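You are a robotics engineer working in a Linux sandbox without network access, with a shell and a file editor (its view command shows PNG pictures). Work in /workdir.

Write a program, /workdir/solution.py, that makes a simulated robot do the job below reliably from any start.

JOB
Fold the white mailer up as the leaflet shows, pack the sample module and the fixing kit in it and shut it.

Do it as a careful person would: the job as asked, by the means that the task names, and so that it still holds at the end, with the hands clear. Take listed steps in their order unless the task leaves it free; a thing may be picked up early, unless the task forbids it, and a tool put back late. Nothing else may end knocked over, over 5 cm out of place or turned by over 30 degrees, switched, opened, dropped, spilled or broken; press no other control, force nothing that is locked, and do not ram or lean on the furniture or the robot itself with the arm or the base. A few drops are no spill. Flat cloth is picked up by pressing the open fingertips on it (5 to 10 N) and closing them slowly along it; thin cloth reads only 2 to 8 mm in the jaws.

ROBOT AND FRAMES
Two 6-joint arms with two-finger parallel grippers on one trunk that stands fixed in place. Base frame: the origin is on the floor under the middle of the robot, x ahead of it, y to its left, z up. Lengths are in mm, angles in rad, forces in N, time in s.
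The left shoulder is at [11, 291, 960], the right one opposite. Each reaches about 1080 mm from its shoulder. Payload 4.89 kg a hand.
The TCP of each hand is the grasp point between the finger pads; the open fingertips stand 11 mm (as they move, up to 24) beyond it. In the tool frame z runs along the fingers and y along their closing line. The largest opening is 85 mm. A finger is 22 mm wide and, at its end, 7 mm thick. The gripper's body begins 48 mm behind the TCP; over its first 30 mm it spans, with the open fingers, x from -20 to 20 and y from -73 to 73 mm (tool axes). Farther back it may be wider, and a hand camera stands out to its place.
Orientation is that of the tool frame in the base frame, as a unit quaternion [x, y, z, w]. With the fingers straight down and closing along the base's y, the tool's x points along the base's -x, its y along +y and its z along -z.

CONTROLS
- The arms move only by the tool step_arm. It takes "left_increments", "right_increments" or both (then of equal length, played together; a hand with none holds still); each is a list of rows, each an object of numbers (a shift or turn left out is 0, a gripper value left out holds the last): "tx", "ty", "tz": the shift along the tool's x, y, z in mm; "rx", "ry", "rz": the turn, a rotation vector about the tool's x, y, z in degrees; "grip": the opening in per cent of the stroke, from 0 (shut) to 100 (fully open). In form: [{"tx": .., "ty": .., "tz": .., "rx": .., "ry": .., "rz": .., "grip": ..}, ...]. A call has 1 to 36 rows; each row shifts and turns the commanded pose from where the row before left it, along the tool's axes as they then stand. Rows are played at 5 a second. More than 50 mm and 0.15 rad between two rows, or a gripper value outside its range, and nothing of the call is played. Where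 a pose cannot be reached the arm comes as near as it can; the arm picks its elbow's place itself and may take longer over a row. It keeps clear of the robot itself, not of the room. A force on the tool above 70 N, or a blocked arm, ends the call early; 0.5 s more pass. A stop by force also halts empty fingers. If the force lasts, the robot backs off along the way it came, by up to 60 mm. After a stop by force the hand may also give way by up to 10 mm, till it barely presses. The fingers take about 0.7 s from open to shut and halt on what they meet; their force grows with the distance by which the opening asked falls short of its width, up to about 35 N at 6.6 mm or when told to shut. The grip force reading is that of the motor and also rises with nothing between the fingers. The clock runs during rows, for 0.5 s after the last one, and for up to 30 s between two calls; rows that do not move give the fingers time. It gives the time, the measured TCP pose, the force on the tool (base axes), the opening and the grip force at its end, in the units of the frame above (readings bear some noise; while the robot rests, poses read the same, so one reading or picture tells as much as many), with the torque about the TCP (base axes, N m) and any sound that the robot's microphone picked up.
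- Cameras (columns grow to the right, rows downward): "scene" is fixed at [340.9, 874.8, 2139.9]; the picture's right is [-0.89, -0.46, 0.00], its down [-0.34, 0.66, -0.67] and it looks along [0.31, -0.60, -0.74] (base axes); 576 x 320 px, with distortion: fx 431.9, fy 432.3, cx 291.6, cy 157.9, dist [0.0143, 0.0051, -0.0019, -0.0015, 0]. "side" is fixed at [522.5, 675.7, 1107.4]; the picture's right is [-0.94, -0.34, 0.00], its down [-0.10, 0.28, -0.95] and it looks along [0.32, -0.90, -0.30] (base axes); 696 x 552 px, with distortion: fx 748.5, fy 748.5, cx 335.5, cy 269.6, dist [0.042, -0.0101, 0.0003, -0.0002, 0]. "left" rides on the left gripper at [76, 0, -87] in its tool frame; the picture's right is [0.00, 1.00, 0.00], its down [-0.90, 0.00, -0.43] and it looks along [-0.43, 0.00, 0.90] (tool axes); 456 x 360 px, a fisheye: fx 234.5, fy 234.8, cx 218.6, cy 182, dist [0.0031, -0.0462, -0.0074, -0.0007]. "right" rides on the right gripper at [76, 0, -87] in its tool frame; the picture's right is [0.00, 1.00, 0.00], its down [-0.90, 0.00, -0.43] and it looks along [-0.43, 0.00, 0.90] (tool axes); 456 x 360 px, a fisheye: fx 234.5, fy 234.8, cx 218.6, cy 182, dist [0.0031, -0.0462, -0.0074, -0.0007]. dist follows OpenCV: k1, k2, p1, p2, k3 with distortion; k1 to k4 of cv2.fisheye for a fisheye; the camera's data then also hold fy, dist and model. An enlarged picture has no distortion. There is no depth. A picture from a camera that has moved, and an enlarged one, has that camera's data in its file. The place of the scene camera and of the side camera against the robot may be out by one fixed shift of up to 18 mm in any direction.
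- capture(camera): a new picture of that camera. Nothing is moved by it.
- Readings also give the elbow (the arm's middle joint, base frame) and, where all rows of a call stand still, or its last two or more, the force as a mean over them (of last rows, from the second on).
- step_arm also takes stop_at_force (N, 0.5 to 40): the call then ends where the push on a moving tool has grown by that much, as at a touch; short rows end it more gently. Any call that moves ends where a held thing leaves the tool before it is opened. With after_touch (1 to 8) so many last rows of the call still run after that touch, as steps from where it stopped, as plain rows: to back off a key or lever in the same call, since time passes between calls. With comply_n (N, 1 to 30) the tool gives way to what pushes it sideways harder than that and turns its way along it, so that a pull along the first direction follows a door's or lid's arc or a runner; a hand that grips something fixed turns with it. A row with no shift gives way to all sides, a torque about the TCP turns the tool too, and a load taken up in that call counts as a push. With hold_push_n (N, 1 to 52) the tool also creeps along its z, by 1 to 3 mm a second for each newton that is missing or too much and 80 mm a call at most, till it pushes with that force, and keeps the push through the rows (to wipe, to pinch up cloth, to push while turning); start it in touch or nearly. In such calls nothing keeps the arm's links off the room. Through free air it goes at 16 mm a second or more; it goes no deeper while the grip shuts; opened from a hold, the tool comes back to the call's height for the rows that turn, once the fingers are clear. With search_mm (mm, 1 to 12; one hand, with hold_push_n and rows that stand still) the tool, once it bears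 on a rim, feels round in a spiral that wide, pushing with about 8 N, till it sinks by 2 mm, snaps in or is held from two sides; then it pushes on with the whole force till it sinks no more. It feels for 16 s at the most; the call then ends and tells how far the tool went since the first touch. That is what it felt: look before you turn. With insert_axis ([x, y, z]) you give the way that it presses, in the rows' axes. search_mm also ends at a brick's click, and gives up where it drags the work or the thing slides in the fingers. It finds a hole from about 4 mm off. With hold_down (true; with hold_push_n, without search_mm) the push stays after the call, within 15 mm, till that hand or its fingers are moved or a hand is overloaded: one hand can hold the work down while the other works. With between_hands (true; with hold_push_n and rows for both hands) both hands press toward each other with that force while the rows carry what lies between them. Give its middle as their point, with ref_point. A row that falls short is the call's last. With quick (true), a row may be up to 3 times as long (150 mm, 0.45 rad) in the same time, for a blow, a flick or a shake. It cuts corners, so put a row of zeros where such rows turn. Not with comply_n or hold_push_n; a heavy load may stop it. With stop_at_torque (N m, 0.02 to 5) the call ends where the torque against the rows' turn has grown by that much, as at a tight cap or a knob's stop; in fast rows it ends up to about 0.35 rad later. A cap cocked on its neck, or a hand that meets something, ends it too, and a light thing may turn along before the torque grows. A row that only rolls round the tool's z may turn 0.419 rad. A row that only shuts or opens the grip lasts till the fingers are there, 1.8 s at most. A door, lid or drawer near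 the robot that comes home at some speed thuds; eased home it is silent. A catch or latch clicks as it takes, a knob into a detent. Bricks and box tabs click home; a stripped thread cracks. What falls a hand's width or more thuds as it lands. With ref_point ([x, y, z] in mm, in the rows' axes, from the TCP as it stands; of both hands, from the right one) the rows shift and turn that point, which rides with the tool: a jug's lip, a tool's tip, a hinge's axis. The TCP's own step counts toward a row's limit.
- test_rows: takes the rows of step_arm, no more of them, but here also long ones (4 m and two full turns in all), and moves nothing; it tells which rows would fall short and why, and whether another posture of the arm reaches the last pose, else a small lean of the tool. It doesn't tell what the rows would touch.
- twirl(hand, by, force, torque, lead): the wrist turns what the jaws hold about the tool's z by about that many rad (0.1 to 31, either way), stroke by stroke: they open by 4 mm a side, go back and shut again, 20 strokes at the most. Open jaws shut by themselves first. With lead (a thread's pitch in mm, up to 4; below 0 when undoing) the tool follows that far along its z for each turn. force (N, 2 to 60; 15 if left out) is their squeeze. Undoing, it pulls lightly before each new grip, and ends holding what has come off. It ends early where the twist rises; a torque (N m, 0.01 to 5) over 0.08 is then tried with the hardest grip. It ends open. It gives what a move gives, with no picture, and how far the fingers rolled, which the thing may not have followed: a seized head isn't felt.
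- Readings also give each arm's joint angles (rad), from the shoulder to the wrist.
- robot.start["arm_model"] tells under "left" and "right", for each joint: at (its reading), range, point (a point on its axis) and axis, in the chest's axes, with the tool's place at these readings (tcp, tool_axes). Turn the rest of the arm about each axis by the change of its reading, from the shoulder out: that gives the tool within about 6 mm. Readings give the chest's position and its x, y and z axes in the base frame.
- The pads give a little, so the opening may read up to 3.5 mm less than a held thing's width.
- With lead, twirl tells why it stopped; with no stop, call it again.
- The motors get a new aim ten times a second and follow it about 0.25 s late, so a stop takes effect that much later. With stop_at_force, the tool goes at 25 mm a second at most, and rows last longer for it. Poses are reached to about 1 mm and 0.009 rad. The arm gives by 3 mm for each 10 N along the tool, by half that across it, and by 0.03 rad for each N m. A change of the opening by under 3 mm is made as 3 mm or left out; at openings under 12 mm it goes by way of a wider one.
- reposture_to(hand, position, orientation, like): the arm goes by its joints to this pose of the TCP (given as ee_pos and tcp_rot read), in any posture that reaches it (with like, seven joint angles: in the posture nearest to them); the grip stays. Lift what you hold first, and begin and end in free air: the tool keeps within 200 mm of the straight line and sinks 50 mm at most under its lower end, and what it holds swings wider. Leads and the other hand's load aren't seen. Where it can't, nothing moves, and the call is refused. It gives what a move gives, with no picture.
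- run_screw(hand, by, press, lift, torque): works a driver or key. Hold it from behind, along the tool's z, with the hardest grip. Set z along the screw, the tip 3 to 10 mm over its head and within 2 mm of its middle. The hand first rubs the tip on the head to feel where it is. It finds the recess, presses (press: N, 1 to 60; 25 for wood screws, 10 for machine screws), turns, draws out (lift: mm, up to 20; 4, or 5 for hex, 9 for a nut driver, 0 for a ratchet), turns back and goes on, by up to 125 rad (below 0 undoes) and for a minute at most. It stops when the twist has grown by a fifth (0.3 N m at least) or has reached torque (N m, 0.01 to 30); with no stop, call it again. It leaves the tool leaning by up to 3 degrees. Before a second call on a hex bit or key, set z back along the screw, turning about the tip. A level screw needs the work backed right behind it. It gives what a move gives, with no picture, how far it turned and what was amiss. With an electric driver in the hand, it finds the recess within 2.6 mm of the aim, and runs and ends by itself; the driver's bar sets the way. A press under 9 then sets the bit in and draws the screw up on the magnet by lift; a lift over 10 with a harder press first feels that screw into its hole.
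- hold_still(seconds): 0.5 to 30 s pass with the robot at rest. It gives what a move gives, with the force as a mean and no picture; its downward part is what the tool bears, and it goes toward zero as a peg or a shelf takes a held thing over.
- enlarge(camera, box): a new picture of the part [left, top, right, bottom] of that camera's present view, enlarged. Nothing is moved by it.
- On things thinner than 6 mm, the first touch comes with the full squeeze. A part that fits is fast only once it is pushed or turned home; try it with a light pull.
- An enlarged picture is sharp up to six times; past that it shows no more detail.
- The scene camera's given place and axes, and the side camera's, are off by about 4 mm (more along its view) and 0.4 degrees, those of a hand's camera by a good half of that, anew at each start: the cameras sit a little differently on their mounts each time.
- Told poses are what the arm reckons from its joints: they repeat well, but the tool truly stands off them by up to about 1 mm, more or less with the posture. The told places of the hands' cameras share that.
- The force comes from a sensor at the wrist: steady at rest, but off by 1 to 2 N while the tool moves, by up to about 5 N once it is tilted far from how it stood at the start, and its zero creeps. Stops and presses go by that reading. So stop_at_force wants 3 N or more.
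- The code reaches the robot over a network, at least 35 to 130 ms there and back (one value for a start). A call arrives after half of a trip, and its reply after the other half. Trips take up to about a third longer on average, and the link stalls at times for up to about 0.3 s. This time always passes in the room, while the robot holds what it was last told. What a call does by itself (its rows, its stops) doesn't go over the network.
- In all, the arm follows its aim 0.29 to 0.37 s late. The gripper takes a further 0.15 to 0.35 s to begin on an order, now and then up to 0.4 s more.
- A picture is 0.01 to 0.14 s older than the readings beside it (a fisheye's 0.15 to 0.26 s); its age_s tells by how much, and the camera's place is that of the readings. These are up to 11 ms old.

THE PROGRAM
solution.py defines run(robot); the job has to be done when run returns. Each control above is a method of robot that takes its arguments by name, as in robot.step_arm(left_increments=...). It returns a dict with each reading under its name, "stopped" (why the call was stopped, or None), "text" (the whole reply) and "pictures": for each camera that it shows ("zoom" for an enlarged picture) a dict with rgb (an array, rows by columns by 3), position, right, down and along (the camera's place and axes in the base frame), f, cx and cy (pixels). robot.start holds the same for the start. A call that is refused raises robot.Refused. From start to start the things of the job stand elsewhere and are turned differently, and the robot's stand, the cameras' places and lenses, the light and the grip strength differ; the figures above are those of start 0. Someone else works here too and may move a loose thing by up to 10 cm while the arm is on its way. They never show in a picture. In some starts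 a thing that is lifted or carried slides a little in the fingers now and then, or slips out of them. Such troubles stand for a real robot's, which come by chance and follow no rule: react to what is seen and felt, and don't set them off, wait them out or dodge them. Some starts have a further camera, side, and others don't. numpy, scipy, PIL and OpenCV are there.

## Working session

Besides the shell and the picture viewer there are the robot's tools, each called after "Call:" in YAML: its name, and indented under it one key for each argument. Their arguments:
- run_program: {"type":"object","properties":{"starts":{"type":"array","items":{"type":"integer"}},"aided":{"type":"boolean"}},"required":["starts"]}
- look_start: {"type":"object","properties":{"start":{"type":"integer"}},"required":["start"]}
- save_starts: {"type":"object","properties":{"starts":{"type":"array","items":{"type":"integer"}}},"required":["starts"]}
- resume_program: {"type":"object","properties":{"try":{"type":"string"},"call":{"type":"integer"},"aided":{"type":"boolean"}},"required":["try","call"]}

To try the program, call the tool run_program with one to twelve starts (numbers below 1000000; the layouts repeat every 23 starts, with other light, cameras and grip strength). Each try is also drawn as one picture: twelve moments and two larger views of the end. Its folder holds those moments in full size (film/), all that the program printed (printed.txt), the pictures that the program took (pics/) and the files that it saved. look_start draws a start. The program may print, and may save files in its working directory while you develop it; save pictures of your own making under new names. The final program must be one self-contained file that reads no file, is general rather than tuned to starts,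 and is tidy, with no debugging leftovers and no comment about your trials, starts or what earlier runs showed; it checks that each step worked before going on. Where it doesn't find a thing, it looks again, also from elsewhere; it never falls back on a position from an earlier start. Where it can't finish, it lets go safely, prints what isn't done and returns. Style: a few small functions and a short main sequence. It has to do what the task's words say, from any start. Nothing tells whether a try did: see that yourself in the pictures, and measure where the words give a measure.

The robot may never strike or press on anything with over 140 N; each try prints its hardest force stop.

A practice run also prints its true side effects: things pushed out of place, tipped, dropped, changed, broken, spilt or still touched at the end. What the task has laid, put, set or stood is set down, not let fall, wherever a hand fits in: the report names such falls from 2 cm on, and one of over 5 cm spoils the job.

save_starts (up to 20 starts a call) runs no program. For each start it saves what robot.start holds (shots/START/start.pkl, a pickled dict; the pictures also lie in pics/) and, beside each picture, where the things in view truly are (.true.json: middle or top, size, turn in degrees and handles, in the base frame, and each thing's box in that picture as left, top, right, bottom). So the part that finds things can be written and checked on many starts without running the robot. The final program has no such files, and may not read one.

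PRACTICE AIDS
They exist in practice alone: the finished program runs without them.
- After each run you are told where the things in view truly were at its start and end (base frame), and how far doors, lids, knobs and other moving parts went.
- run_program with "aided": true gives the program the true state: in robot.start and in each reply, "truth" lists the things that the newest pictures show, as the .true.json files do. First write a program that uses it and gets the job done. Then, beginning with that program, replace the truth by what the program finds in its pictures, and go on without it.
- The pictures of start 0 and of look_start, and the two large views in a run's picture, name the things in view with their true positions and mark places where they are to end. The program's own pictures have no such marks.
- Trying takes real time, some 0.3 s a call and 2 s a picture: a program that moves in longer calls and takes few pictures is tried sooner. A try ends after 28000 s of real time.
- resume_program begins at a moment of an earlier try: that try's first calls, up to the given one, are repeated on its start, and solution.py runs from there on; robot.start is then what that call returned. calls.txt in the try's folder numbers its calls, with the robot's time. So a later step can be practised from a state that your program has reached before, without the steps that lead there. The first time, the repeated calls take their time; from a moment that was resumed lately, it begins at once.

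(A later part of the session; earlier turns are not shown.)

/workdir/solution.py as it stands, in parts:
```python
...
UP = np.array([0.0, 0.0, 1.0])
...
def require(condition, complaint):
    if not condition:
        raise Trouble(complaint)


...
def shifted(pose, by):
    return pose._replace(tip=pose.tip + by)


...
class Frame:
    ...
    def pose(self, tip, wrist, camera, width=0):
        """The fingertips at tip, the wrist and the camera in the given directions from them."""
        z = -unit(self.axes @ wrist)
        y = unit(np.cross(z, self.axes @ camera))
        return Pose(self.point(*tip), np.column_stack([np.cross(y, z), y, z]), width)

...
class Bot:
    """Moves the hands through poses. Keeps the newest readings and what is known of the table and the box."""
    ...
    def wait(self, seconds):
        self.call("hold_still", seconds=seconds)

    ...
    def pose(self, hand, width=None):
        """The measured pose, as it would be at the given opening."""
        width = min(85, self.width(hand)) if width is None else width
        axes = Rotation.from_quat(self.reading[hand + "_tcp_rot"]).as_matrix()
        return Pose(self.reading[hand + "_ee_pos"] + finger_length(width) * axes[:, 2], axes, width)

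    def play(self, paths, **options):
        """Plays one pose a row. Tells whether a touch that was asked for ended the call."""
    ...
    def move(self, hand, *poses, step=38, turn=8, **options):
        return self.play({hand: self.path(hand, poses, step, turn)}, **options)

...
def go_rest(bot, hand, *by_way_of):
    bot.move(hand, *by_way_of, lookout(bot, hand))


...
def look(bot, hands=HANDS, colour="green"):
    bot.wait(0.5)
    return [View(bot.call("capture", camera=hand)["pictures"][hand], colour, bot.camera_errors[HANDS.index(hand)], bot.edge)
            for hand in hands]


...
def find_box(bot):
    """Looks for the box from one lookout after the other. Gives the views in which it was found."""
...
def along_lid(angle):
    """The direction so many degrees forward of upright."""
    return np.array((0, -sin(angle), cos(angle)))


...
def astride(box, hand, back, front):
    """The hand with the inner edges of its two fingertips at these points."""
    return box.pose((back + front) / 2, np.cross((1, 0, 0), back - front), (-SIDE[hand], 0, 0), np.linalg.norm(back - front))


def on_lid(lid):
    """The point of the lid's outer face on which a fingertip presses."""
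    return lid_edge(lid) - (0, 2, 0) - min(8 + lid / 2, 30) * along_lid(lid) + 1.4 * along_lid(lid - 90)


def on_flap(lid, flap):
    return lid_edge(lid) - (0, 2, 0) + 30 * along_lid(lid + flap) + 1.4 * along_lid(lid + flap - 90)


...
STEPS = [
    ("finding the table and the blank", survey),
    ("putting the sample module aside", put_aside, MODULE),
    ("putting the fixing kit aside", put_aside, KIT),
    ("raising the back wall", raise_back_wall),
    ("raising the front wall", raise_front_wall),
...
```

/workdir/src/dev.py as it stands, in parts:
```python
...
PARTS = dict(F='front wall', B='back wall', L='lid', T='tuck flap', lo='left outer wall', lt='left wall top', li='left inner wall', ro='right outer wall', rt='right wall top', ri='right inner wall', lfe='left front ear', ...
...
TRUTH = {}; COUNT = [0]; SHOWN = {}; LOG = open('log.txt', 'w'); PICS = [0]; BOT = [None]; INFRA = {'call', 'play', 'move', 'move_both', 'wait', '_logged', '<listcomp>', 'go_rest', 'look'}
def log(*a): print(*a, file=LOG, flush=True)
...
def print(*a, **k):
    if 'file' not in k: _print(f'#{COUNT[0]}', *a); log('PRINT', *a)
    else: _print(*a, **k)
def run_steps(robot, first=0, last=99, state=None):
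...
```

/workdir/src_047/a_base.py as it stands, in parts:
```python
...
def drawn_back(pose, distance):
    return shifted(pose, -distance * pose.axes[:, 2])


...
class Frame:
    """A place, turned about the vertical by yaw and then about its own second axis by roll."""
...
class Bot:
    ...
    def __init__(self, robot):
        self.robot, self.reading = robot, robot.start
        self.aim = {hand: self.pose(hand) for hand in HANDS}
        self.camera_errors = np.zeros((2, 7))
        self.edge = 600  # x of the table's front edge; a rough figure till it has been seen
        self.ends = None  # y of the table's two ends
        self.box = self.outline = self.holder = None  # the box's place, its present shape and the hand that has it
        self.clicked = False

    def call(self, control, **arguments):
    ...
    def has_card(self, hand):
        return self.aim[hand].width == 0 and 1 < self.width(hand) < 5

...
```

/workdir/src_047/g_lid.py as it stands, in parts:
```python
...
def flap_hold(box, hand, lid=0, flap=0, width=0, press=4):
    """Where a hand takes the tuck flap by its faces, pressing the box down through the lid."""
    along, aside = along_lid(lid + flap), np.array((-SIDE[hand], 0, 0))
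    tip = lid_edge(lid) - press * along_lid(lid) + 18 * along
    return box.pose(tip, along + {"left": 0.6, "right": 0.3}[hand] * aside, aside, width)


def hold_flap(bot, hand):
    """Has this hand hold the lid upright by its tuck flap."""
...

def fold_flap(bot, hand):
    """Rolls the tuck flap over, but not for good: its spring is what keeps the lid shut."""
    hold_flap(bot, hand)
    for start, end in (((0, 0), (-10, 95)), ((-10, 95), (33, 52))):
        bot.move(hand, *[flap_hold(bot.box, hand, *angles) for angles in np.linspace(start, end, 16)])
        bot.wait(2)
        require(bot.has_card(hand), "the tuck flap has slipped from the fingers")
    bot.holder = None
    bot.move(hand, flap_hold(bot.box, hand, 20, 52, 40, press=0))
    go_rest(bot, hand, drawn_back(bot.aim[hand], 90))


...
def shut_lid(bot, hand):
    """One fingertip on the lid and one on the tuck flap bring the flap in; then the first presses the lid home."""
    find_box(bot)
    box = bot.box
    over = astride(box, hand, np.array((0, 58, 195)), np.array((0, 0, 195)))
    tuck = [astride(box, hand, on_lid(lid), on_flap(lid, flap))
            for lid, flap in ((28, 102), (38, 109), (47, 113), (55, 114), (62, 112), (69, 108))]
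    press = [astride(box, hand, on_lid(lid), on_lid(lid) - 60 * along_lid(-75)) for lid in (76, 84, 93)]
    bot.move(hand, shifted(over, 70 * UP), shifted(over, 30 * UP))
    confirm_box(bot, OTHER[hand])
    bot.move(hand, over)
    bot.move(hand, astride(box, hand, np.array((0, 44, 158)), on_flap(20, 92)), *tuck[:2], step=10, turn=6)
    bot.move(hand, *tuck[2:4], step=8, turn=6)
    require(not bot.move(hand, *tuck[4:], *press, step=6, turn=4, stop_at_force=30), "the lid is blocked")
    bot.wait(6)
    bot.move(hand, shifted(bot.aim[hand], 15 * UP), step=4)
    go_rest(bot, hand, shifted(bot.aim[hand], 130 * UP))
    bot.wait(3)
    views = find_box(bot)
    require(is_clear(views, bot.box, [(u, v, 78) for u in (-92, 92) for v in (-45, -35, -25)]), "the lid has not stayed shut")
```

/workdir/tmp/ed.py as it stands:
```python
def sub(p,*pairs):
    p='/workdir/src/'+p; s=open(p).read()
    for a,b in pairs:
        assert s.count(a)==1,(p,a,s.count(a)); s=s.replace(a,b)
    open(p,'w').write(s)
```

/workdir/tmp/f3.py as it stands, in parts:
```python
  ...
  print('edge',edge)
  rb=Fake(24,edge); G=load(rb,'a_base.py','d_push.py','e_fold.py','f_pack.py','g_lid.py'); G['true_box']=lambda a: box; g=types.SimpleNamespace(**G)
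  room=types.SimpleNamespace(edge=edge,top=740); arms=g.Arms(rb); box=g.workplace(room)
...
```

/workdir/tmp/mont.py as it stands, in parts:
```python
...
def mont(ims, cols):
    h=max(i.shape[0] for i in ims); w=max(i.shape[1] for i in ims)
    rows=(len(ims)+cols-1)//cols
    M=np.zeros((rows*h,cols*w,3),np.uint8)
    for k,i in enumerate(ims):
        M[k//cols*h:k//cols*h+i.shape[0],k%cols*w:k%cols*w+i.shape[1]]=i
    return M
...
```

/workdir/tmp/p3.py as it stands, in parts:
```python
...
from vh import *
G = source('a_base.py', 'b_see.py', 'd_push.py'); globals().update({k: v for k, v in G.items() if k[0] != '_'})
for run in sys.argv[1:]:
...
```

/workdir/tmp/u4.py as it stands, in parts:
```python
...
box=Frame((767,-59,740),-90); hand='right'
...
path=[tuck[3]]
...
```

Call:
resume_program:
  try: "047_start203"
  call: 342
  aided: true

```text
start 203: the program ran to its end; ended at 665 s after 13 calls; force stops 0; side effects: sp box lid is still touched; sp box flap is still touched; picture: runs/051_start203/film.png
truly, at the start (base frame, mm): white mailer middle [795.0, -124.0, 741.0], turned -105.0 degrees; sample module middle [904.0, 220.0, 752.0], turned -173.0 degrees; white mailer inside top [798.0, -125.0, 743.0], turned -105.0 degrees; fixing kit middle [785.0, -642.0, 749.0], turned 28.0 degrees; white mailer left front ear middle [744.0, 14.0, 741.0], turned to -0.0 degrees (shut 90.0, open 0.0); white mailer left inner wall middle [848.0, 71.0, 741.0], turned to 0.0 degrees (shut 90.0, open 0.0); white mailer left wall top middle [839.0, 37.0, 741.0], turned to 0.0 degrees (shut 90.0, open 0.0); white mailer left outer wall middle [829.0, 3.0, 741.0], turned to -0.0 degrees (shut 90.0, open 0.0); white mailer right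 front ear middle [681.0, -215.0, 741.0], turned to -0.0 degrees (shut 90.0, open 0.0); white mailer front wall middle [711.0, -101.0, 741.0], turned to 0.0 degrees (shut 90.0, open 0.0); white mailer right inner wall middle [741.0, -318.0, 741.0], turned to 0.0 degrees (shut 90.0, open 0.0); white mailer right wall top middle [750.0, -284.0, 741.0], turned to 0.0 degrees (shut 90.0, open 0.0); white mailer right outer wall middle [760.0, -250.0, 741.0], turned to -0.0 degrees (shut 90.0, open 0.0); white mailer left back ear middle [908.0, -32.0, 741.0], turned to 0.0 degrees (shut 90.0, open 0.0); white mailer right back ear middle [845.0, -261.0, 741.0], turned to 0.0 degrees (shut 90.0, open 0.0); white mailer back wall middle [878.0, -147.0, 741.0], turned to -0.0 degrees (shut 90.0, open 0.0)
truly, at the end (base frame, mm): white mailer middle [765.0, -59.0, 742.0], turned -90.0 degrees; sample module middle [763.0, -59.0, 755.0], turned 90.0 degrees; white mailer inside top [769.0, -59.0, 743.0], turned -90.0 degrees; fixing kit middle [766.0, -59.0, 776.0], turned 90.0 degrees; white mailer tuck flap middle [723.0, -59.0, 830.0], turned to 112.1 degrees (shut 90.0, open 0.0); white mailer lid middle [772.0, -59.0, 833.0], turned to 58.8 degrees (shut 90.0, open 0.0); white mailer front wall middle [711.0, -59.0, 774.0], turned to 89.6 degrees (shut 90.0, open 0.0); white mailer left lid wing middle [760.0, 28.0, 812.0], turned to 88.4 degrees (shut 90.0, open 0.0); white mailer right lid wing middle [760.0, -147.0, 812.0], turned to 88.4 degrees (shut 90.0, open 0.0); white mailer left wall top middle [765.0, 36.0, 807.0], turned to 88.8 degrees (shut 90.0, open 0.0); white mailer right wall top middle [765.0, -155.0, 807.0], turned to 91.7 degrees (shut 90.0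, open 0.0); white mailer back wall middle [818.0, -60.0, 775.0], turned to 91.2 degrees (shut 90.0, open 0.0); white mailer left front ear middle [735.0, 36.0, 773.0], turned to 89.5 degrees (shut 90.0, open 0.0); white mailer left inner wall middle [765.0, 32.0, 775.0], turned to 90.5 degrees (shut 90.0, open 0.0); white mailer right inner wall middle [765.0, -151.0, 775.0], turned to 87.7 degrees (shut 90.0, open 0.0); white mailer left outer wall middle [765.0, 39.0, 775.0], turned to 89.6 degrees (shut 90.0, open 0.0)
truly, parts that move: white mailer left front ear turns from 90 (shut) to 0 (open) degrees: -0 at the start, -0 to 89.5 on the way, 89.5 at the end; white mailer left inner wall turns from 90 (shut) to 0 (open) degrees: 0 at the start, 0 to 90.5 on the way, 90.5 at the end; white mailer left wall top turns from 90 (shut) to 0 (open) degrees: 0 at the start, 0 to 88.8 on the way, 88.8 at the end; white mailer left outer wall turns from 90 (shut) to 0 (open) degrees: -0 at the start, -0 to 89.6 on the way, 89.6 at the end; white mailer right front ear turns from 90 (shut) to 0 (open) degrees: -0 at the start, -0 to -0 on the way, -0 at the end; white mailer front wall turns from 90 (shut) to 0 (open) degrees: 0 at the start, 0 to 90.1 on the way, 89.6 at the end; white mailer right inner wall turns from 90 (shut) to 0 (open) degrees: 0 at the start, 0 to 87.7 on the way, 87.7 at the end; white mailer right wall top turns from 90 (shut) to 0 (open) degrees: 0 at the start, 0 to 91.7 on the way, 91.7 at the end
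#355 the lid is blocked
#355 END F=90 B=91 L=59 T=112 lo=90 lt=89 li=90 ro=90 rt=92 ri=88 lfe=90 rbe=90 lw=88 rw=88 box(765,-59,742;-90,0) mod(763,-59,755;90,0) kit(766,-59,776;90,0)
```

```bash
cd /workdir; sed -E 's/ +/ /g' runs/051_start203/log.txt | grep -v "pic \|FIT" | cut -c1-400 | uniq | head -30; ls runs/051_start203/pics
```

```text
#343 651s find_box:421 T=52 lo=90 lt=89 li=90 ro=90 rt=92 ri=88 rbe=90 lw=86 rw=86 box(765,-59,741;-90,0) mod(763,-59,755;90,0) kit(766,-59,776;90,0) 
#346 655s fine:1220 r F=0,1,0 w=58.4 z=225 F=90 B=90 L=11 
#349 657s fine:1220 r F=0,0,0 w=58.4 z=195 
#350 660s fine:1220 r F=-1,0,3 w=36.4 z=129 L=35 T=106 
#351 662s fine:1220 r F=-1,0,1 w=36.4 z=106 L=51 T=113 lw=88 rw=88 
#352 664s fine:1216 r F=2,0,1 w=47.2 z=93 L=56 T=106 STOP stopped in row 6 (right hand): the force on the tool changed 
clock: 664.1
left_ee_pos: [571.6, 270.0, 1054.5]
left_tcp_rot: [0.001, 1.0, -0.002, 0.003]
left_ft_force: [1.0, 0.4, 0.7]
left_ft_torque: [-0.05, 0.13, 0.0]
left_grip_width: 0.0
left_finger_force: 18.9
left_joint angles: [0.03, 0.077, 0.0, 1.719, 1.801, 1.567, 0.028]
left_elbow: [93.1, 412.0, 1384.0 [0.0, -0.01, -0.03] {'L': 56.4, 'T': 106.3, 'F': 89.5, 'B': 91.2, 'lw': 88.4, 'rw': 88.4} [ -1. -30. 93.4]
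#354 664s fine:1218 lfe=90 
PRINT the lid is blocked
PRINT END F=90 B=91 L=59 T=112 lo=90 lt=89 li=90 ro=90 rt=92 ri=88 lfe=90 rbe=90 lw=88 rw=88 box(765,-59,742;-90,0) mod(763,-59,755;90,0) kit(766,-59,776;90,0)
395_left.json
395_left.png
396_right.json
396_right.png
399_left.json
399_left.png
404_zoom.json
404_zoom.png
405_zoom.json
405_zoom.png
406_scene.json
406_scene.png
```

```bash
cd /workdir && python3 - <<'P'
import cv2, sys
sys.path.insert(0,'tmp'); from mont import mont
ims=[cv2.imread(f'runs/051_start203/pics/{n}.png') for n in ('404_zoom','405_zoom')]
ims=[cv2.resize(i,None,fx=700/i.shape[0],fy=700/i.shape[0],interpolation=cv2.INTER_CUBIC) for i in ims]
cv2.imwrite('tmp/a.png',mont(ims,2))
P
```

```text
(no output)
```

View /workdir/tmp/a.png

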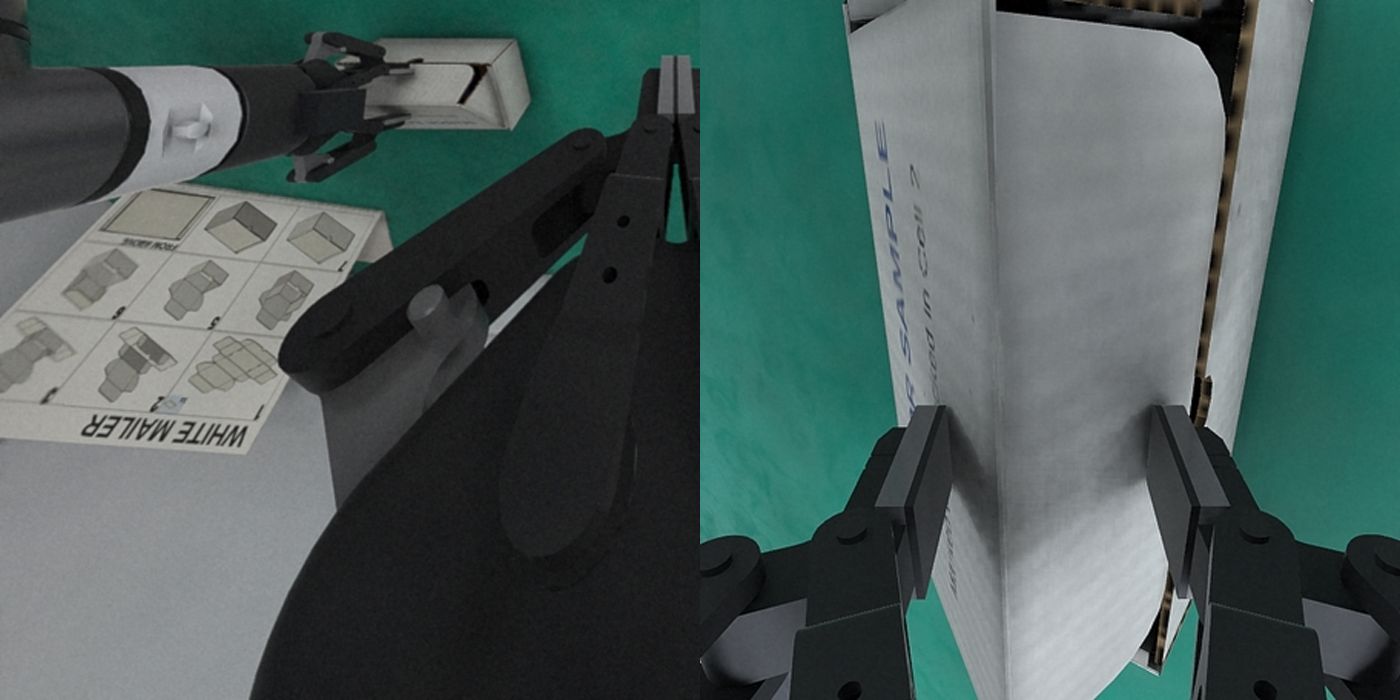

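```bash
cd /workdir && cat src/[a-z]_*.py src/dev.py > solution.py; cat >> solution.py <<'P'
_move = Bot.move
def fine(self, hand, *poses, step=38, turn=8, **options):
    if options.get('stop_at_force') == 30:
        back = self.aim[hand]; path = self.path(hand, poses, step, turn)
        for n in (3, 4, 4, 5, 6, 7, 9, 9, 13):
            r = self.play({hand: path[:n]}, stop_at_force=7)
            log(n, 'rows', r, self.reading['right_ft_torque'], self.reading['right_finger_force'], {k: TRUTH[PARTS[k]]['now'] for k in ('L','T','F','B','lw','rw')}, (self.pose(hand).tip - self.box.origin) @ self.box.axes)
            self.wait(1)
            _move(self, hand, path[min(n, 4) - 1], back, step=5, turn=4)
        return True
    return _move(self, hand, *poses, step=step, turn=turn, **options)
Bot.move = fine
def attempt(bot, name, step, *a):
    try: step(bot, *a)
    except Trouble as t: print(t)
    return True
def run(robot): run_steps(robot, 19, 99, dict(call=342, edge=640, ends=[-830,370], errors=[[-0.05, 0.529, 0.055, -0.289, 0.261, 0.103, 0.55], [-0.117, -0.74, 0.032, 0.444, -0.058, -0.089, 0.646]], holder=None, outline='tray_shape', box=[763.9,-55.8,740,-90.22]))
P
```

```text
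(no output)
```

Call:
resume_program:
  try: "047_start203"
  call: 342
  aided: true

```text
start 203: the program ran to its end; ended at 721 s after 36 calls; force stops 0; side effects: sp box flap is still touched; picture: runs/052_start203/film.png
truly, at the start (base frame, mm): white mailer middle [795.0, -124.0, 741.0], turned -105.0 degrees; sample module middle [904.0, 220.0, 752.0], turned -173.0 degrees; white mailer inside top [798.0, -125.0, 743.0], turned -105.0 degrees; fixing kit middle [785.0, -642.0, 749.0], turned 28.0 degrees; white mailer left front ear middle [744.0, 14.0, 741.0], turned to -0.0 degrees (shut 90.0, open 0.0); white mailer left inner wall middle [848.0, 71.0, 741.0], turned to 0.0 degrees (shut 90.0, open 0.0); white mailer left wall top middle [839.0, 37.0, 741.0], turned to 0.0 degrees (shut 90.0, open 0.0); white mailer left outer wall middle [829.0, 3.0, 741.0], turned to -0.0 degrees (shut 90.0, open 0.0); white mailer right front ear middle [681.0, -215.0, 741.0], turned to -0.0 degrees (shut 90.0, open 0.0); white mailer front wall middle [711.0, -101.0, 741.0], turned to 0.0 degrees (shut 90.0, open 0.0); white mailer right inner wall middle [741.0, -318.0, 741.0], turned to 0.0 degrees (shut 90.0, open 0.0); white mailer right wall top middle [750.0, -284.0, 741.0], turned to 0.0 degrees (shut 90.0, open 0.0); white mailer right outer wall middle [760.0, -250.0, 741.0], turned to -0.0 degrees (shut 90.0, open 0.0); white mailer left back ear middle [908.0, -32.0, 741.0], turned to 0.0 degrees (shut 90.0, open 0.0); white mailer right back ear middle [845.0, -261.0, 741.0], turned to 0.0 degrees (shut 90.0, open 0.0); white mailer back wall middle [878.0, -147.0, 741.0], turned to -0.0 degrees (shut 90.0, open 0.0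)
truly, at the end (base frame, mm): white mailer middle [784.0, -59.0, 741.0], turned -90.0 degrees; sample module middle [779.0, -59.0, 755.0], turned 90.0 degrees; fixing kit middle [783.0, -59.0, 776.0], turned 90.0 degrees; white mailer tuck flap middle [727.0, -60.0, 836.0], turned to 77.5 degrees (shut 90.0, open 0.0); white mailer lid middle [792.0, -59.0, 832.0], turned to 60.8 degrees (shut 90.0, open 0.0); white mailer front wall middle [730.0, -60.0, 774.0], turned to 90.8 degrees (shut 90.0, open 0.0); white mailer right lid wing middle [781.0, -147.0, 811.0], turned to 88.5 degrees (shut 90.0, open 0.0); white mailer left lid wing middle [780.0, 28.0, 811.0], turned to 88.5 degrees (shut 90.0, open 0.0); white mailer right wall top middle [784.0, -155.0, 806.0], turned to 90.8 degrees (shut 90.0, open 0.0); white mailer left wall top middle [783.0, 36.0, 807.0], turned to 88.3 degrees (shut 90.0, open 0.0); white mailer back wall middle [838.0, -59.0, 774.0], turned to 89.9 degrees (shut 90.0, open 0.0); white mailer right inner wall middle [784.0, -151.0, 774.0], turned to 88.5 degrees (shut 90.0, open 0.0); white mailer right outer wall middle [784.0, -158.0, 774.0], turned to 89.6 degrees (shut 90.0, open 0.0); white mailer left outer wall middle [783.0, 39.0, 774.0], turned to 89.6 degrees (shut 90.0, open 0.0); white mailer right back ear middle [814.0, -154.0, 773.0], turned to 89.5 degrees (shut 90.0, open 0.0)
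truly, parts that move: white mailer left front ear turns from 90 (shut) to 0 (open) degrees: -0 at the start, -0 to -0 on the way, -0 at the end; white mailer left inner wall turns from 90 (shut) to 0 (open) degrees: 0 at the start, 0 to 91.1 on the way, 91.1 at the end; white mailer left wall top turns from 90 (shut) to 0 (open) degrees: 0 at the start, 0 to 88.8 on the way, 88.3 at the end; white mailer left outer wall turns from 90 (shut) to 0 (open) degrees: -0 at the start, -0 to 89.6 on the way, 89.6 at the end; white mailer right front ear turns from 90 (shut) to 0 (open) degrees: -0 at the start, -0 to -0 on the way, -0 at the end; white mailer front wall turns from 90 (shut) to 0 (open) degrees: 0 at the start, 0 to 91 on the way, 90.8 at the end; white mailer right inner wall turns from 90 (shut) to 0 (open) degrees: 0 at the start, 0 to 88.5 on the way, 88.5 at the end; white mailer right wall top turns from 90 (shut) to 0 (open) degrees: 0 at the start, 0 to 91.7 on the way, 90.8 at the end
#378 the lid is blocked
#378 END F=91 B=90 L=61 T=78 lo=90 lt=88 li=91 ro=90 rt=91 ri=88 rbe=90 lw=88 rw=88 box(784,-59,741;-90,0) mod(779,-59,755;90,0) kit(783,-59,776;90,0)
```

```bash
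cd /workdir; sed -E 's/ +/ /g' runs/052_start203/log.txt | grep -v "pic \|FIT" | cut -c1-200 | uniq | tail -n +5 | head -50
```

```text
#351 662s fine:1223 r F=-1,0,1 w=36.4 z=106 L=51 T=113 lw=88 rw=88 
#352 664s fine:1218 r F=0,0,-1 w=38.8 z=92 L=60 STOP stopped in row 3 (right hand): the force on the tool changed 
3 rows True [0.07, -0.07, 0.04] 3.8 {'L': 59.8, 'T': 111.8, 'F': 90.4, 'B': 91.2, 'lw': 88.5, 'rw': 88.5} [ -0.8 -28.6 92.4]
#354 668s fine:1221 r F=-2,1,0 w=37.2 z=104 L=52 
#355 669s fine:1218 r F=0,0,2 w=37.6 z=86 L=66 T=110 
4 rows False [0.08, -0.15, 0.04] 4.7 {'L': 65.7, 'T': 110.0, 'F': 90.4, 'B': 90.9, 'lw': 88.6, 'rw': 88.6} [ 0.1 -31. 85.7]
#357 673s fine:1221 r F=-2,-1,0 w=36.4 z=104 L=54 box(767,-60,741;-90,0) 
#358 675s fine:1218 r F=-1,-1,2 w=37.6 z=86 L=67 T=107 kit(768,-59,776;90,0) 
4 rows False [0.04, -0.09, 0.0] 4.0 {'L': 66.9, 'T': 106.6, 'F': 90.4, 'B': 90.3, 'lw': 88.6, 'rw': 88.6} [ 0.6 -30.7 85.8]
#360 678s fine:1221 r F=-2,1,0 w=36.4 z=104 L=55 box(769,-60,741;-90,0) mod(766,-60,755;90,0) 
#361 680s fine:1218 r F=-1,0,0 w=37.2 z=101 L=57 kit(770,-59,776;90,0) STOP stopped in row 4 (right hand): the force on the tool changed 
5 rows True [0.1, -0.14, 0.07] 3.7 {'L': 56.8, 'T': 105.5, 'F': 89.5, 'B': 90.3, 'lw': 88.4, 'rw': 88.4} [ 0.3 -25.5 100.8]
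#363 685s fine:1221 r F=-2,0,0 w=36.8 z=104 T=103 
#364 686s fine:1218 r F=-2,0,0 w=36.8 z=101 STOP stopped in row 3 (right hand): the force on the tool changed 
6 rows True [0.04, -0.14, 0.01] 3.0 {'L': 57.8, 'T': 103.4, 'F': 89.3, 'B': 89.7, 'lw': 88.4, 'rw': 88.4} [ 0.2 -25.6 101.1]
#366 690s fine:1221 r F=-2,0,0 w=36.0 z=104 T=97 box(774,-60,741;-90,0) mod(770,-59,755;90,0) kit(774,-59,776;90,0) 
#367 693s fine:1218 r F=2,0,0 w=52.0 z=80 L=72 T=68 
7 rows False [0.06, -0.17, 0.04] 1.9 {'L': 71.6, 'T': 67.5, 'F': 90.7, 'B': 91.2, 'lw': 88.7, 'rw': 88.7} [ 0.1 -39.7 80. ]
#369 697s fine:1221 r F=-1,0,0 w=36.0 z=104 L=59 T=86 box(780,-60,741;-90,0) mod(775,-59,755;90,0) kit(779,-59,776;90,0) 
#370 699s fine:1218 r F=2,0,0 w=60.8 z=77 L=76 T=65 
9 rows False [0.04, -0.08, 0.01] 0.7 {'L': 76.2, 'T': 65.4, 'F': 90.7, 'B': 91.2, 'lw': 88.8, 'rw': 88.8} [ -0.2 -46.6 77.4]
#372 704s fine:1221 r F=-1,0,-1 w=35.2 z=103 L=60 T=82 box(782,-60,741;-90,0) mod(777,-59,755;90,0) kit(781,-59,776;90,0) 
#373 706s fine:1218 r F=2,0,0 w=61.2 z=78 L=76 T=65 
9 rows False [0.04, -0.04, 0.0] 1.1 {'L': 76.2, 'T': 65.3, 'F': 90.6, 'B': 91.2, 'lw': 88.8, 'rw': 88.8} [ -0.3 -47. 78.1]
#375 712s fine:1221 r F=0,0,-1 w=35.2 z=103 L=60 T=81 
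#376 715s fine:1218 r F=1,0,0 w=60.0 z=64 L=86 T=52 kit(783,-59,776;90,0) STOP stopped in row 13 (right hand): the force on the tool change 
13 rows True [0.02, -0.06, 0.02] 0.7 {'L': 85.9, 'T': 52.2, 'F': 91.0, 'B': 91.2, 'lw': 89.0, 'rw': 89.0} [ -0.3 -49.6 64. ]
#378 720s fine:1221 r F=0,1,-2 w=35.2 z=104 L=61 T=78 box(784,-59,741;-90,0) mod(779,-59,755;90,0) 
PRINT the lid is blocked
PRINT END F=91 B=90 L=61 T=78 lo=90 lt=88 li=91 ro=90 rt=91 ri=88 rbe=90 lw=88 rw=88 box(784,-59,741;-90,0) mod(779,-59,755;90,0) kit(783,-59,776;90,0)
```

```bash
cd /workdir
cat src/[a-z]_*.py src/dev.py > solution.py; cat >> solution.py <<'P'
def shut(bot, hand):
    find_box(bot)
    box = bot.box
    over = astride(box, hand, np.array((0, 58, 195)), np.array((0, 0, 195)))
    tuck = [astride(box, hand, on_lid(lid), on_flap(lid, flap))._replace(width=28)
            for lid, flap in ((28, 110), (38, 120), (47, 126), (55, 127), (62, 125), (69, 120))]
    log([astride(box, hand, on_lid(lid), on_flap(lid, flap)).width for lid, flap in ((28, 110), (38, 120), (47, 126), (55, 127), (62, 125), (69, 120))])
    press = [astride(box, hand, on_lid(lid), on_lid(lid) - 60 * along_lid(-75)) for lid in (76, 84, 93)]
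    bot.move(hand, shifted(over, 70 * UP), shifted(over, 30 * UP))
    bot.move(hand, over)
    bot.move(hand, astride(box, hand, np.array((0, 44, 158)), on_flap(20, 92)), *tuck[:2], step=10, turn=6)
    bot.move(hand, *tuck[2:4], step=8, turn=6)
    require(not bot.move(hand, *tuck[4:], step=6, turn=4, stop_at_force=7), "the lid is blocked")
    require(not bot.move(hand, *press, step=6, turn=4, stop_at_force=30), "the lid is blocked")
    bot.wait(6)
    bot.move(hand, shifted(bot.aim[hand], 15 * UP), step=4)
    go_rest(bot, hand, shifted(bot.aim[hand], 130 * UP))
    for _ in range(3):
        bot.wait(10); look(bot); log({k: TRUTH[PARTS[k]]['now'] for k in ('L','T','F','B','lw','rw')}, TRUTH['left lid wing']['centre'])
STEPS[19] = ("shutting the lid", shut, "right")
def attempt(bot, name, step, *a):
    try: step(bot, *a)
    except Trouble as t: print(t)
    return True
def run(robot): run_steps(robot, 19, 99, dict(call=342, edge=640, ends=[-830,370], errors=[[-0.05, 0.529, 0.055, -0.289, 0.261, 0.103, 0.55], [-0.117, -0.74, 0.032, 0.444, -0.058, -0.089, 0.646]], holder=None, outline='tray_shape', box=[763.9,-55.8,740,-90.22]))
P
```

```text
(no output)
```

Call:
resume_program:
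  try: "047_start203"
  call: 342
  aided: true

```text
start 203: the program ran to its end; ended at 713 s after 24 calls; force stops 0; side effects: none; picture: runs/053_start203/film.png
truly, at the start (base frame, mm): white mailer middle [795.0, -124.0, 741.0], turned -105.0 degrees; sample module middle [904.0, 220.0, 752.0], turned -173.0 degrees; white mailer inside top [798.0, -125.0, 743.0], turned -105.0 degrees; fixing kit middle [785.0, -642.0, 749.0], turned 28.0 degrees; white mailer left front ear middle [744.0, 14.0, 741.0], turned to -0.0 degrees (shut 90.0, open 0.0); white mailer left inner wall middle [848.0, 71.0, 741.0], turned to 0.0 degrees (shut 90.0, open 0.0); white mailer left wall top middle [839.0, 37.0, 741.0], turned to 0.0 degrees (shut 90.0, open 0.0); white mailer left outer wall middle [829.0, 3.0, 741.0], turned to -0.0 degrees (shut 90.0, open 0.0); white mailer right front ear middle [681.0, -215.0, 741.0], turned to -0.0 degrees (shut 90.0, open 0.0); white mailer front wall middle [711.0, -101.0, 741.0], turned to 0.0 degrees (shut 90.0, open 0.0); white mailer right inner wall middle [741.0, -318.0, 741.0], turned to 0.0 degrees (shut 90.0, open 0.0); white mailer right wall top middle [750.0, -284.0, 741.0], turned to 0.0 degrees (shut 90.0, open 0.0); white mailer right outer wall middle [760.0, -250.0, 741.0], turned to -0.0 degrees (shut 90.0, open 0.0); white mailer left back ear middle [908.0, -32.0, 741.0], turned to 0.0 degrees (shut 90.0, open 0.0); white mailer right back ear middle [845.0, -261.0, 741.0], turned to 0.0 degrees (shut 90.0, open 0.0); white mailer back wall middle [878.0, -147.0, 741.0], turned to -0.0 degrees (shut 90.0, open 0.0)
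truly, at the end (base frame, mm): white mailer middle [766.0, -59.0, 741.0], turned -90.0 degrees; sample module middle [763.0, -59.0, 755.0], turned 90.0 degrees; fixing kit middle [766.0, -59.0, 776.0], turned 90.0 degrees; white mailer left wall top middle [766.0, 36.0, 807.0], turned to 88.8 degrees (shut 90.0, open 0.0); white mailer right wall top middle [765.0, -155.0, 806.0], turned to 91.6 degrees (shut 90.0, open 0.0); white mailer left outer wall middle [766.0, 39.0, 774.0], turned to 89.6 degrees (shut 90.0, open 0.0); white mailer right outer wall middle [765.0, -158.0, 774.0], turned to 89.6 degrees (shut 90.0, open 0.0); white mailer left lid wing middle [767.0, 28.0, 781.0], turned to 89.1 degrees (shut 90.0, open 0.0); white mailer right lid wing middle [767.0, -147.0, 781.0], turned to 89.1 degrees (shut 90.0, open 0.0); white mailer left inner wall middle [766.0, 32.0, 775.0], turned to 90.6 degrees (shut 90.0, open 0.0); white mailer right inner wall middle [765.0, -151.0, 774.0], turned to 87.8 degrees (shut 90.0, open 0.0); white mailer right back ear middle [795.0, -155.0, 772.0], turned to 89.5 degrees (shut 90.0, open 0.0)
truly, parts that move: white mailer left front ear turns from 90 (shut) to 0 (open) degrees: -0 at the start, -0 to -0 on the way, -0 at the end; white mailer left inner wall turns from 90 (shut) to 0 (open) degrees: 0 at the start, 0 to 90.6 on the way, 90.6 at the end; white mailer left wall top turns from 90 (shut) to 0 (open) degrees: 0 at the start, 0 to 88.8 on the way, 88.8 at the end; white mailer left outer wall turns from 90 (shut) to 0 (open) degrees: -0 at the start, -0 to 89.6 on the way, 89.6 at the end; white mailer right front ear turns from 90 (shut) to 0 (open) degrees: -0 at the start, -0 to -0 on the way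, -0 at the end; white mailer front wall turns from 90 (shut) to 0 (open) degrees: 0 at the start, 0 to 90.1 on the way, 89.3 at the end; white mailer right inner wall turns from 90 (shut) to 0 (open) degrees: 0 at the start, 0 to 87.8 on the way, 87.8 at the end; white mailer right wall top turns from 90 (shut) to 0 (open) degrees: 0 at the start, 0 to 91.7 on the way, 91.6 at the end
#366 END F=89 B=91 L=91 T=89 lo=90 lt=89 li=91 ro=90 rt=92 ri=88 rbe=90 lw=89 rw=89 box(766,-59,741;-90,0) mod(763,-59,755;90,0) kit(766,-59,776;90,0)
```

```bash
cd /workdir; sed -E 's/ +/ /g' runs/053_start203/log.txt | grep -v "pic \|FIT" | cut -c1-200 | uniq | tail -n +2 | head -50
```

```text
[np.float64(32.781296120781775), np.float64(31.033814693717506), np.float64(29.734248252100237), np.float64(29.277684999074207), np.float64(30.188547127001062), np.float64(32.424871130596436)]
#346 655s shut:1221 r F=0,1,0 w=58.8 z=225 F=90 B=90 L=11 
#347 656s shut:1222 r F=0,1,-1 w=58.8 z=195 
#348 659s shut:1223 r F=-3,2,4 w=29.2 z=128 L=37 T=116 
#349 660s shut:1224 r F=-2,1,2 w=29.6 z=106 L=53 T=123 lw=88 rw=88 
#350 662s shut:1225 r F=-2,-1,2 w=30.8 z=87 L=67 T=120 
#351 665s shut:1226 r F=0,0,1 w=60.4 z=57 L=91 T=89 
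#353 673s shut:1228 r F=0,0,-2 w=60.4 z=71 
#354 677s shut:1229 r F=0,0,-1 w=0.0 z=290 
{'L': 90.8, 'T': 88.9, 'F': 89.3, 'B': 91.1, 'lw': 89.1, 'rw': 89.1} [767.0, 28.0, 781.0]
PRINT END F=89 B=91 L=91 T=89 lo=90 lt=89 li=91 ro=90 rt=92 ri=88 rbe=90 lw=89 rw=89 box(766,-59,741;-90,0) mod(763,-59,755;90,0) kit(766,-59,776;90,0)
```

```bash
cd /workdir && python3 - <<'P'
import sys; sys.path.insert(0,'tmp')
from ed import sub
sub('a_base.py',("        self.clicked = False\n","        self.clicked = self.lid_pushed = False\n"))
sub('g_lid.py',
('''def fold_flap(bot, hand):
    """Rolls the tuck flap over, but not for good: its spring is what keeps the lid shut."""
    hold_flap(bot, hand)
    for start, end in (((0, 0), (-10, 95)), ((-10, 95), (33, 52))):
        bot.move(hand, *[flap_hold(bot.box, hand, *angles) for angles in np.linspace(start, end, 16)])
        bot.wait(2)
        require(bot.has_card(hand), "the tuck flap has slipped from the fingers")
    bot.holder = None
    bot.move(hand, flap_hold(bot.box, hand, 20, 52, 40, press=0))
    go_rest(bot, hand, drawn_back(bot.aim[hand], 90))
''','''def bend_lid(bot, hand, *stages):
    """Leads the lid and its tuck flap through these pairs of angles and lets go of the flap."""
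    for start, end in zip(stages, stages[1:]):
        bot.move(hand, *[flap_hold(bot.box, hand, *angles) for angles in np.linspace(start, end, 16)])
        bot.wait(2)
        require(bot.has_card(hand), "the tuck flap has slipped from the fingers")
    bot.holder = None
    bot.move(hand, flap_hold(bot.box, hand, 20, 52, 40, press=0))
    go_rest(bot, hand, drawn_back(bot.aim[hand], 90))


def fold_flap(bot, hand):
    """Rolls the tuck flap over, but not for good: its spring is what keeps the lid shut."""
    hold_flap(bot, hand)
    bend_lid(bot, hand, (0, 0), (-10, 95), (33, 52))


def reopen_lid(bot, hand):
    """Leans back a lid that has sprung ajar. Its flap can be tucked only while the lid resists."""
    find_box(bot)
    opened = flap_hold(bot.box, hand, 38, 58, 85, press=0)
    bot.move(hand, shifted(drawn_back(opened, 90), 60 * UP), drawn_back(opened, 65))
    require(not bot.move(hand, opened, stop_at_force=6), "the fingers ran into the lid")
    bot.move(hand, opened._replace(width=0))
    require(bot.has_card(hand), "the tuck flap is not between the fingers")
    bend_lid(bot, hand, (38, 58), (-30, 70), (20, 52))
    bot.lid_pushed = False
'''),
('''    find_box(bot)
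    box = bot.box
    over = astride''','''    if bot.lid_pushed:
        reopen_lid(bot, hand)
    find_box(bot)
    box = bot.box
    over = astride'''),
('''    tuck = [astride(box, hand, on_lid(lid), on_flap(lid, flap))
            for lid, flap in ((28, 102), (38, 109), (47, 113), (55, 114), (62, 112), (69, 108))]
''','''    tuck = [astride(box, hand, on_lid(lid), on_flap(lid, flap))._replace(width=28)
            for lid, flap in ((28, 110), (38, 120), (47, 126), (55, 127), (62, 125), (69, 120))]
'''),
('''    bot.move(hand, over)
''','''    bot.move(hand, over)
    bot.lid_pushed = True
'''),
('''    require(not bot.move(hand, *tuck[4:], *press, step=6, turn=4, stop_at_force=30), "the lid is blocked")
''','''    require(not bot.move(hand, *tuck[4:], step=6, turn=4, stop_at_force=12), "the tuck flap has come down on the front wall")
    require(not bot.move(hand, *press, step=6, turn=4, stop_at_force=30), "the lid is blocked")
'''))
P
cat src/[a-z]_*.py src/dev.py > solution.py; cat >> solution.py <<'P'
SH = [-12, 0, 5]
_find = find_box
def find_box(bot):
    v = _find(bot); f = sys._getframe(1)
    if f.f_code.co_name == 'shut_lid' and 'tuck' not in f.f_locals: bot.box = Frame(bot.box.origin + (SH.pop(0) if len(SH) != 2 else SH.pop(), 0, 0), bot.box.yaw)
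    return v
def confirm_box(*a): pass
def run(robot):
    run_steps(robot, 19, 99, dict(call=342, edge=640, ends=[-830,370], errors=[[-0.05, 0.529, 0.055, -0.289, 0.261, 0.103, 0.55], [-0.117, -0.74, 0.032, 0.444, -0.058, -0.089, 0.646]], holder=None, outline='tray_shape', box=[763.9,-55.8,740,-90.22]))
    BOT[0].wait(20); look(BOT[0]); log({k: TRUTH[PARTS[k]]['now'] for k in ('L','T','F','B','lw','rw')}, TRUTH['left lid wing']['centre'])
P
```

```text
(no output)
```

Call:
resume_program:
  try: "047_start203"
  call: 342
  aided: true

```text
start 203: the program ran to its end; ended at 780 s after 56 calls; force stops 0; side effects: none; picture: runs/054_start203/film.png
truly, at the start (base frame, mm): white mailer middle [795.0, -124.0, 741.0], turned -105.0 degrees; sample module middle [904.0, 220.0, 752.0], turned -173.0 degrees; white mailer inside top [798.0, -125.0, 743.0], turned -105.0 degrees; fixing kit middle [785.0, -642.0, 749.0], turned 28.0 degrees; white mailer left front ear middle [744.0, 14.0, 741.0], turned to -0.0 degrees (shut 90.0, open 0.0); white mailer left inner wall middle [848.0, 71.0, 741.0], turned to 0.0 degrees (shut 90.0, open 0.0); white mailer left wall top middle [839.0, 37.0, 741.0], turned to 0.0 degrees (shut 90.0, open 0.0); white mailer left outer wall middle [829.0, 3.0, 741.0], turned to -0.0 degrees (shut 90.0, open 0.0); white mailer right front ear middle [681.0, -215.0, 741.0], turned to -0.0 degrees (shut 90.0, open 0.0); white mailer front wall middle [711.0, -101.0, 741.0], turned to 0.0 degrees (shut 90.0, open 0.0); white mailer right inner wall middle [741.0, -318.0, 741.0], turned to 0.0 degrees (shut 90.0, open 0.0); white mailer right wall top middle [750.0, -284.0, 741.0], turned to 0.0 degrees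 (shut 90.0, open 0.0); white mailer right outer wall middle [760.0, -250.0, 741.0], turned to -0.0 degrees (shut 90.0, open 0.0); white mailer left back ear middle [908.0, -32.0, 741.0], turned to 0.0 degrees (shut 90.0, open 0.0); white mailer right back ear middle [845.0, -261.0, 741.0], turned to 0.0 degrees (shut 90.0, open 0.0); white mailer back wall middle [878.0, -147.0, 741.0], turned to -0.0 degrees (shut 90.0, open 0.0)
truly, at the end (base frame, mm): white mailer middle [808.0, -55.0, 741.0], turned -88.0 degrees; sample module middle [832.0, -53.0, 755.0], turned 91.0 degrees; white mailer inside top [812.0, -55.0, 743.0], turned -88.0 degrees; fixing kit middle [839.0, -53.0, 776.0], turned 91.0 degrees; white mailer left lid wing middle [803.0, 33.0, 817.0], turned to 88.3 degrees (shut 90.0, open 0.0); white mailer left wall top middle [805.0, 40.0, 807.0], turned to 88.6 degrees (shut 90.0, open 0.0); white mailer right lid wing middle [808.0, -143.0, 817.0], turned to 88.3 degrees (shut 90.0, open 0.0); white mailer right wall top middle [810.0, -150.0, 806.0], turned to 91.3 degrees (shut 90.0, open 0.0); white mailer tuck flap middle [749.0, -56.0, 855.0], turned to 57.7 degrees (shut 90.0, open 0.0); white mailer left outer wall middle [805.0, 44.0, 774.0], turned to 89.6 degrees (shut 90.0, open 0.0); white mailer right outer wall middle [810.0, -153.0, 774.0], turned to 89.6 degrees (shut 90.0, open 0.0); white mailer right inner wall middle [810.0, -146.0, 774.0], turned to 88.1 degrees (shut 90.0, open 0.0)
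truly, parts that move: white mailer left front ear turns from 90 (shut) to 0 (open) degrees: -0 at the start, -0 to -0 on the way, -0 at the end; white mailer left inner wall turns from 90 (shut) to 0 (open) degrees: 0 at the start, 0 to 90.8 on the way, 90.8 at the end; white mailer left wall top turns from 90 (shut) to 0 (open) degrees: 0 at the start, 0 to 88.8 on the way, 88.6 at the end; white mailer left outer wall turns from 90 (shut) to 0 (open) degrees: -0 at the start, -0 to 89.6 on the way, 89.6 at the end; white mailer right front ear turns from 90 (shut) to 0 (open) degrees: -0 at the start, -0 to -0 on the way, -0 at the end; white mailer front wall turns from 90 (shut) to 0 (open) degrees: 0 at the start, 0 to 91.1 on the way, 90.7 at the end; white mailer right inner wall turns from 90 (shut) to 0 (open) degrees: 0 at the start, 0 to 88.1 on the way, 88.1 at the end; white mailer right wall top turns from 90 (shut) to 0 (open) degrees: 0 at the start, 0 to 91.7 on the way, 91.3 at the end
#350 Trouble with shutting the lid: the tuck flap has come down on the front wall
#382 Trouble with shutting the lid: the lid has not stayed shut
#390 Trouble with shutting the lid: the tuck flap is not between the fingers
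#394 GAVE UP at shutting the lid
```

```bash
cd /workdir; sed -E 's/ \{"call.*//; s/ +/ /g; s/mod\(.*kit\([^)]*\)//' runs/054_start203/log.txt | grep -v "pic \|FIT" | cut -c1-150 | uniq | tail -n +3 | head -70
```

```text
#343 651s find_box:421 T=52 lo=90 lt=89 li=90 ro=90 rt=92 ri=88 rbe=90 lw=86 rw=86 box(765,-59,741;-90,0)  
#346 655s shut_lid:1085 r F=0,0,-1 w=58.4 z=225 F=90 B=90 L=11 
#347 656s shut_lid:1087 r F=0,1,-1 w=58.4 z=195 
#348 659s shut_lid:1089 r F=-4,0,5 w=30.0 z=129 L=42 T=96 lw=88 rw=88 
#349 660s shut_lid:1090 r F=-2,0,2 w=30.0 z=105 L=58 T=100 
#350 662s shut_lid:1091 r F=-1,0,2 w=29.2 z=106 STOP stopped in row 3 (right hand): the force on the tool changed 
PRINT Trouble with shutting the lid: the tuck flap has come down on the front wall
#351 663s withdraw:227 l F=1,0,0 w=0.0 z=290 
#352 664s withdraw:225 r F=0,-1,-1 w=53.2 z=110 L=61 T=79 box(767,-59,741;-90,0) 
#353 666s withdraw:226 r F=1,-1,-2 w=52.8 z=269 L=33 T=58 kit(768,-58,776;90,0) 
#354 669s withdraw:227 r F=0,0,-1 w=0.0 z=290 
#358 676s reopen_lid:1053 r F=2,-2,-3 w=85.2 z=139 
#359 680s reopen_lid:1054 r F=2,-2,-4 w=85.2 z=146 
#360 682s reopen_lid:1055 r F=-1,-2,1 w=3.2 z=148 L=39 T=60 box(767,-59,743;-90,2)  
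#361 686s bend_lid:1035 r F=1,1,0 w=3.2 z=167 B=89 T=46 box(783,-60,779;-90,44)  
#363 692s bend_lid:1035 r F=0,-3,2 w=3.2 z=166 L=36 T=48 box(768,-60,752;-90,11)  
#365 696s bend_lid:1039 r F=2,-2,-3 w=40.0 z=168 L=26 lw=86 rw=86 box(767,-60,741;-90,0)  
#366 701s bend_lid:1040 r F=0,0,-1 w=0.0 z=289 
#370 707s shut_lid:1085 r F=0,0,-1 w=58.0 z=224 
#371 708s shut_lid:1087 r F=0,1,-1 w=58.0 z=194 
#372 711s shut_lid:1089 r F=1,0,0 w=28.0 z=124 B=91 L=54 lw=88 rw=88 
#373 712s shut_lid:1090 r F=1,0,1 w=27.6 z=104 L=71 
#374 714s shut_lid:1091 r F=2,0,1 w=28.0 z=84 L=85 
#375 717s shut_lid:1092 r F=0,-1,9 w=62.4 z=61 
#377 725s shut_lid:1094 r F=-1,0,-1 w=60.4 z=70 L=81 T=52 
#378 729s shut_lid:1095 r F=0,1,-1 w=0.0 z=289 L=54 
 CLEAR [-24. -26.4 -28.3 -22.1 -24.4 -26.7]
PRINT Trouble with shutting the lid: the lid has not stayed shut
#383 736s withdraw:227 l F=0,-1,0 w=0.0 z=290 
#384 737s withdraw:227 r F=0,1,-1 w=0.0 z=289 
#388 744s reopen_lid:1053 r F=1,-2,-3 w=85.2 z=140 L=57 T=69 
#389 748s reopen_lid:1054 r F=0,-3,-2 w=85.2 z=146 T=80 box(808,-55,742;-88,1)  
#390 749s reopen_lid:1055 r F=2,-2,-3 w=0.0 z=146 L=56 T=58 
PRINT Trouble with shutting the lid: the tuck flap is not between the fingers
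#391 750s withdraw:227 l F=0,0,1 w=0.0 z=290 
#392 751s withdraw:225 r F=2,-2,-4 w=0.0 z=151 
#393 753s withdraw:226 r F=2,-2,-4 w=0.0 z=269 
#394 758s withdraw:227 r F=0,1,0 w=0.0 z=290 
PRINT GAVE UP at shutting the lid
{'L': 55.7, 'T': 57.7, 'F': 90.7, 'B': 89.6, 'lw': 88.3, 'rw': 88.3} [803.0, 33.0, 817.0]
```

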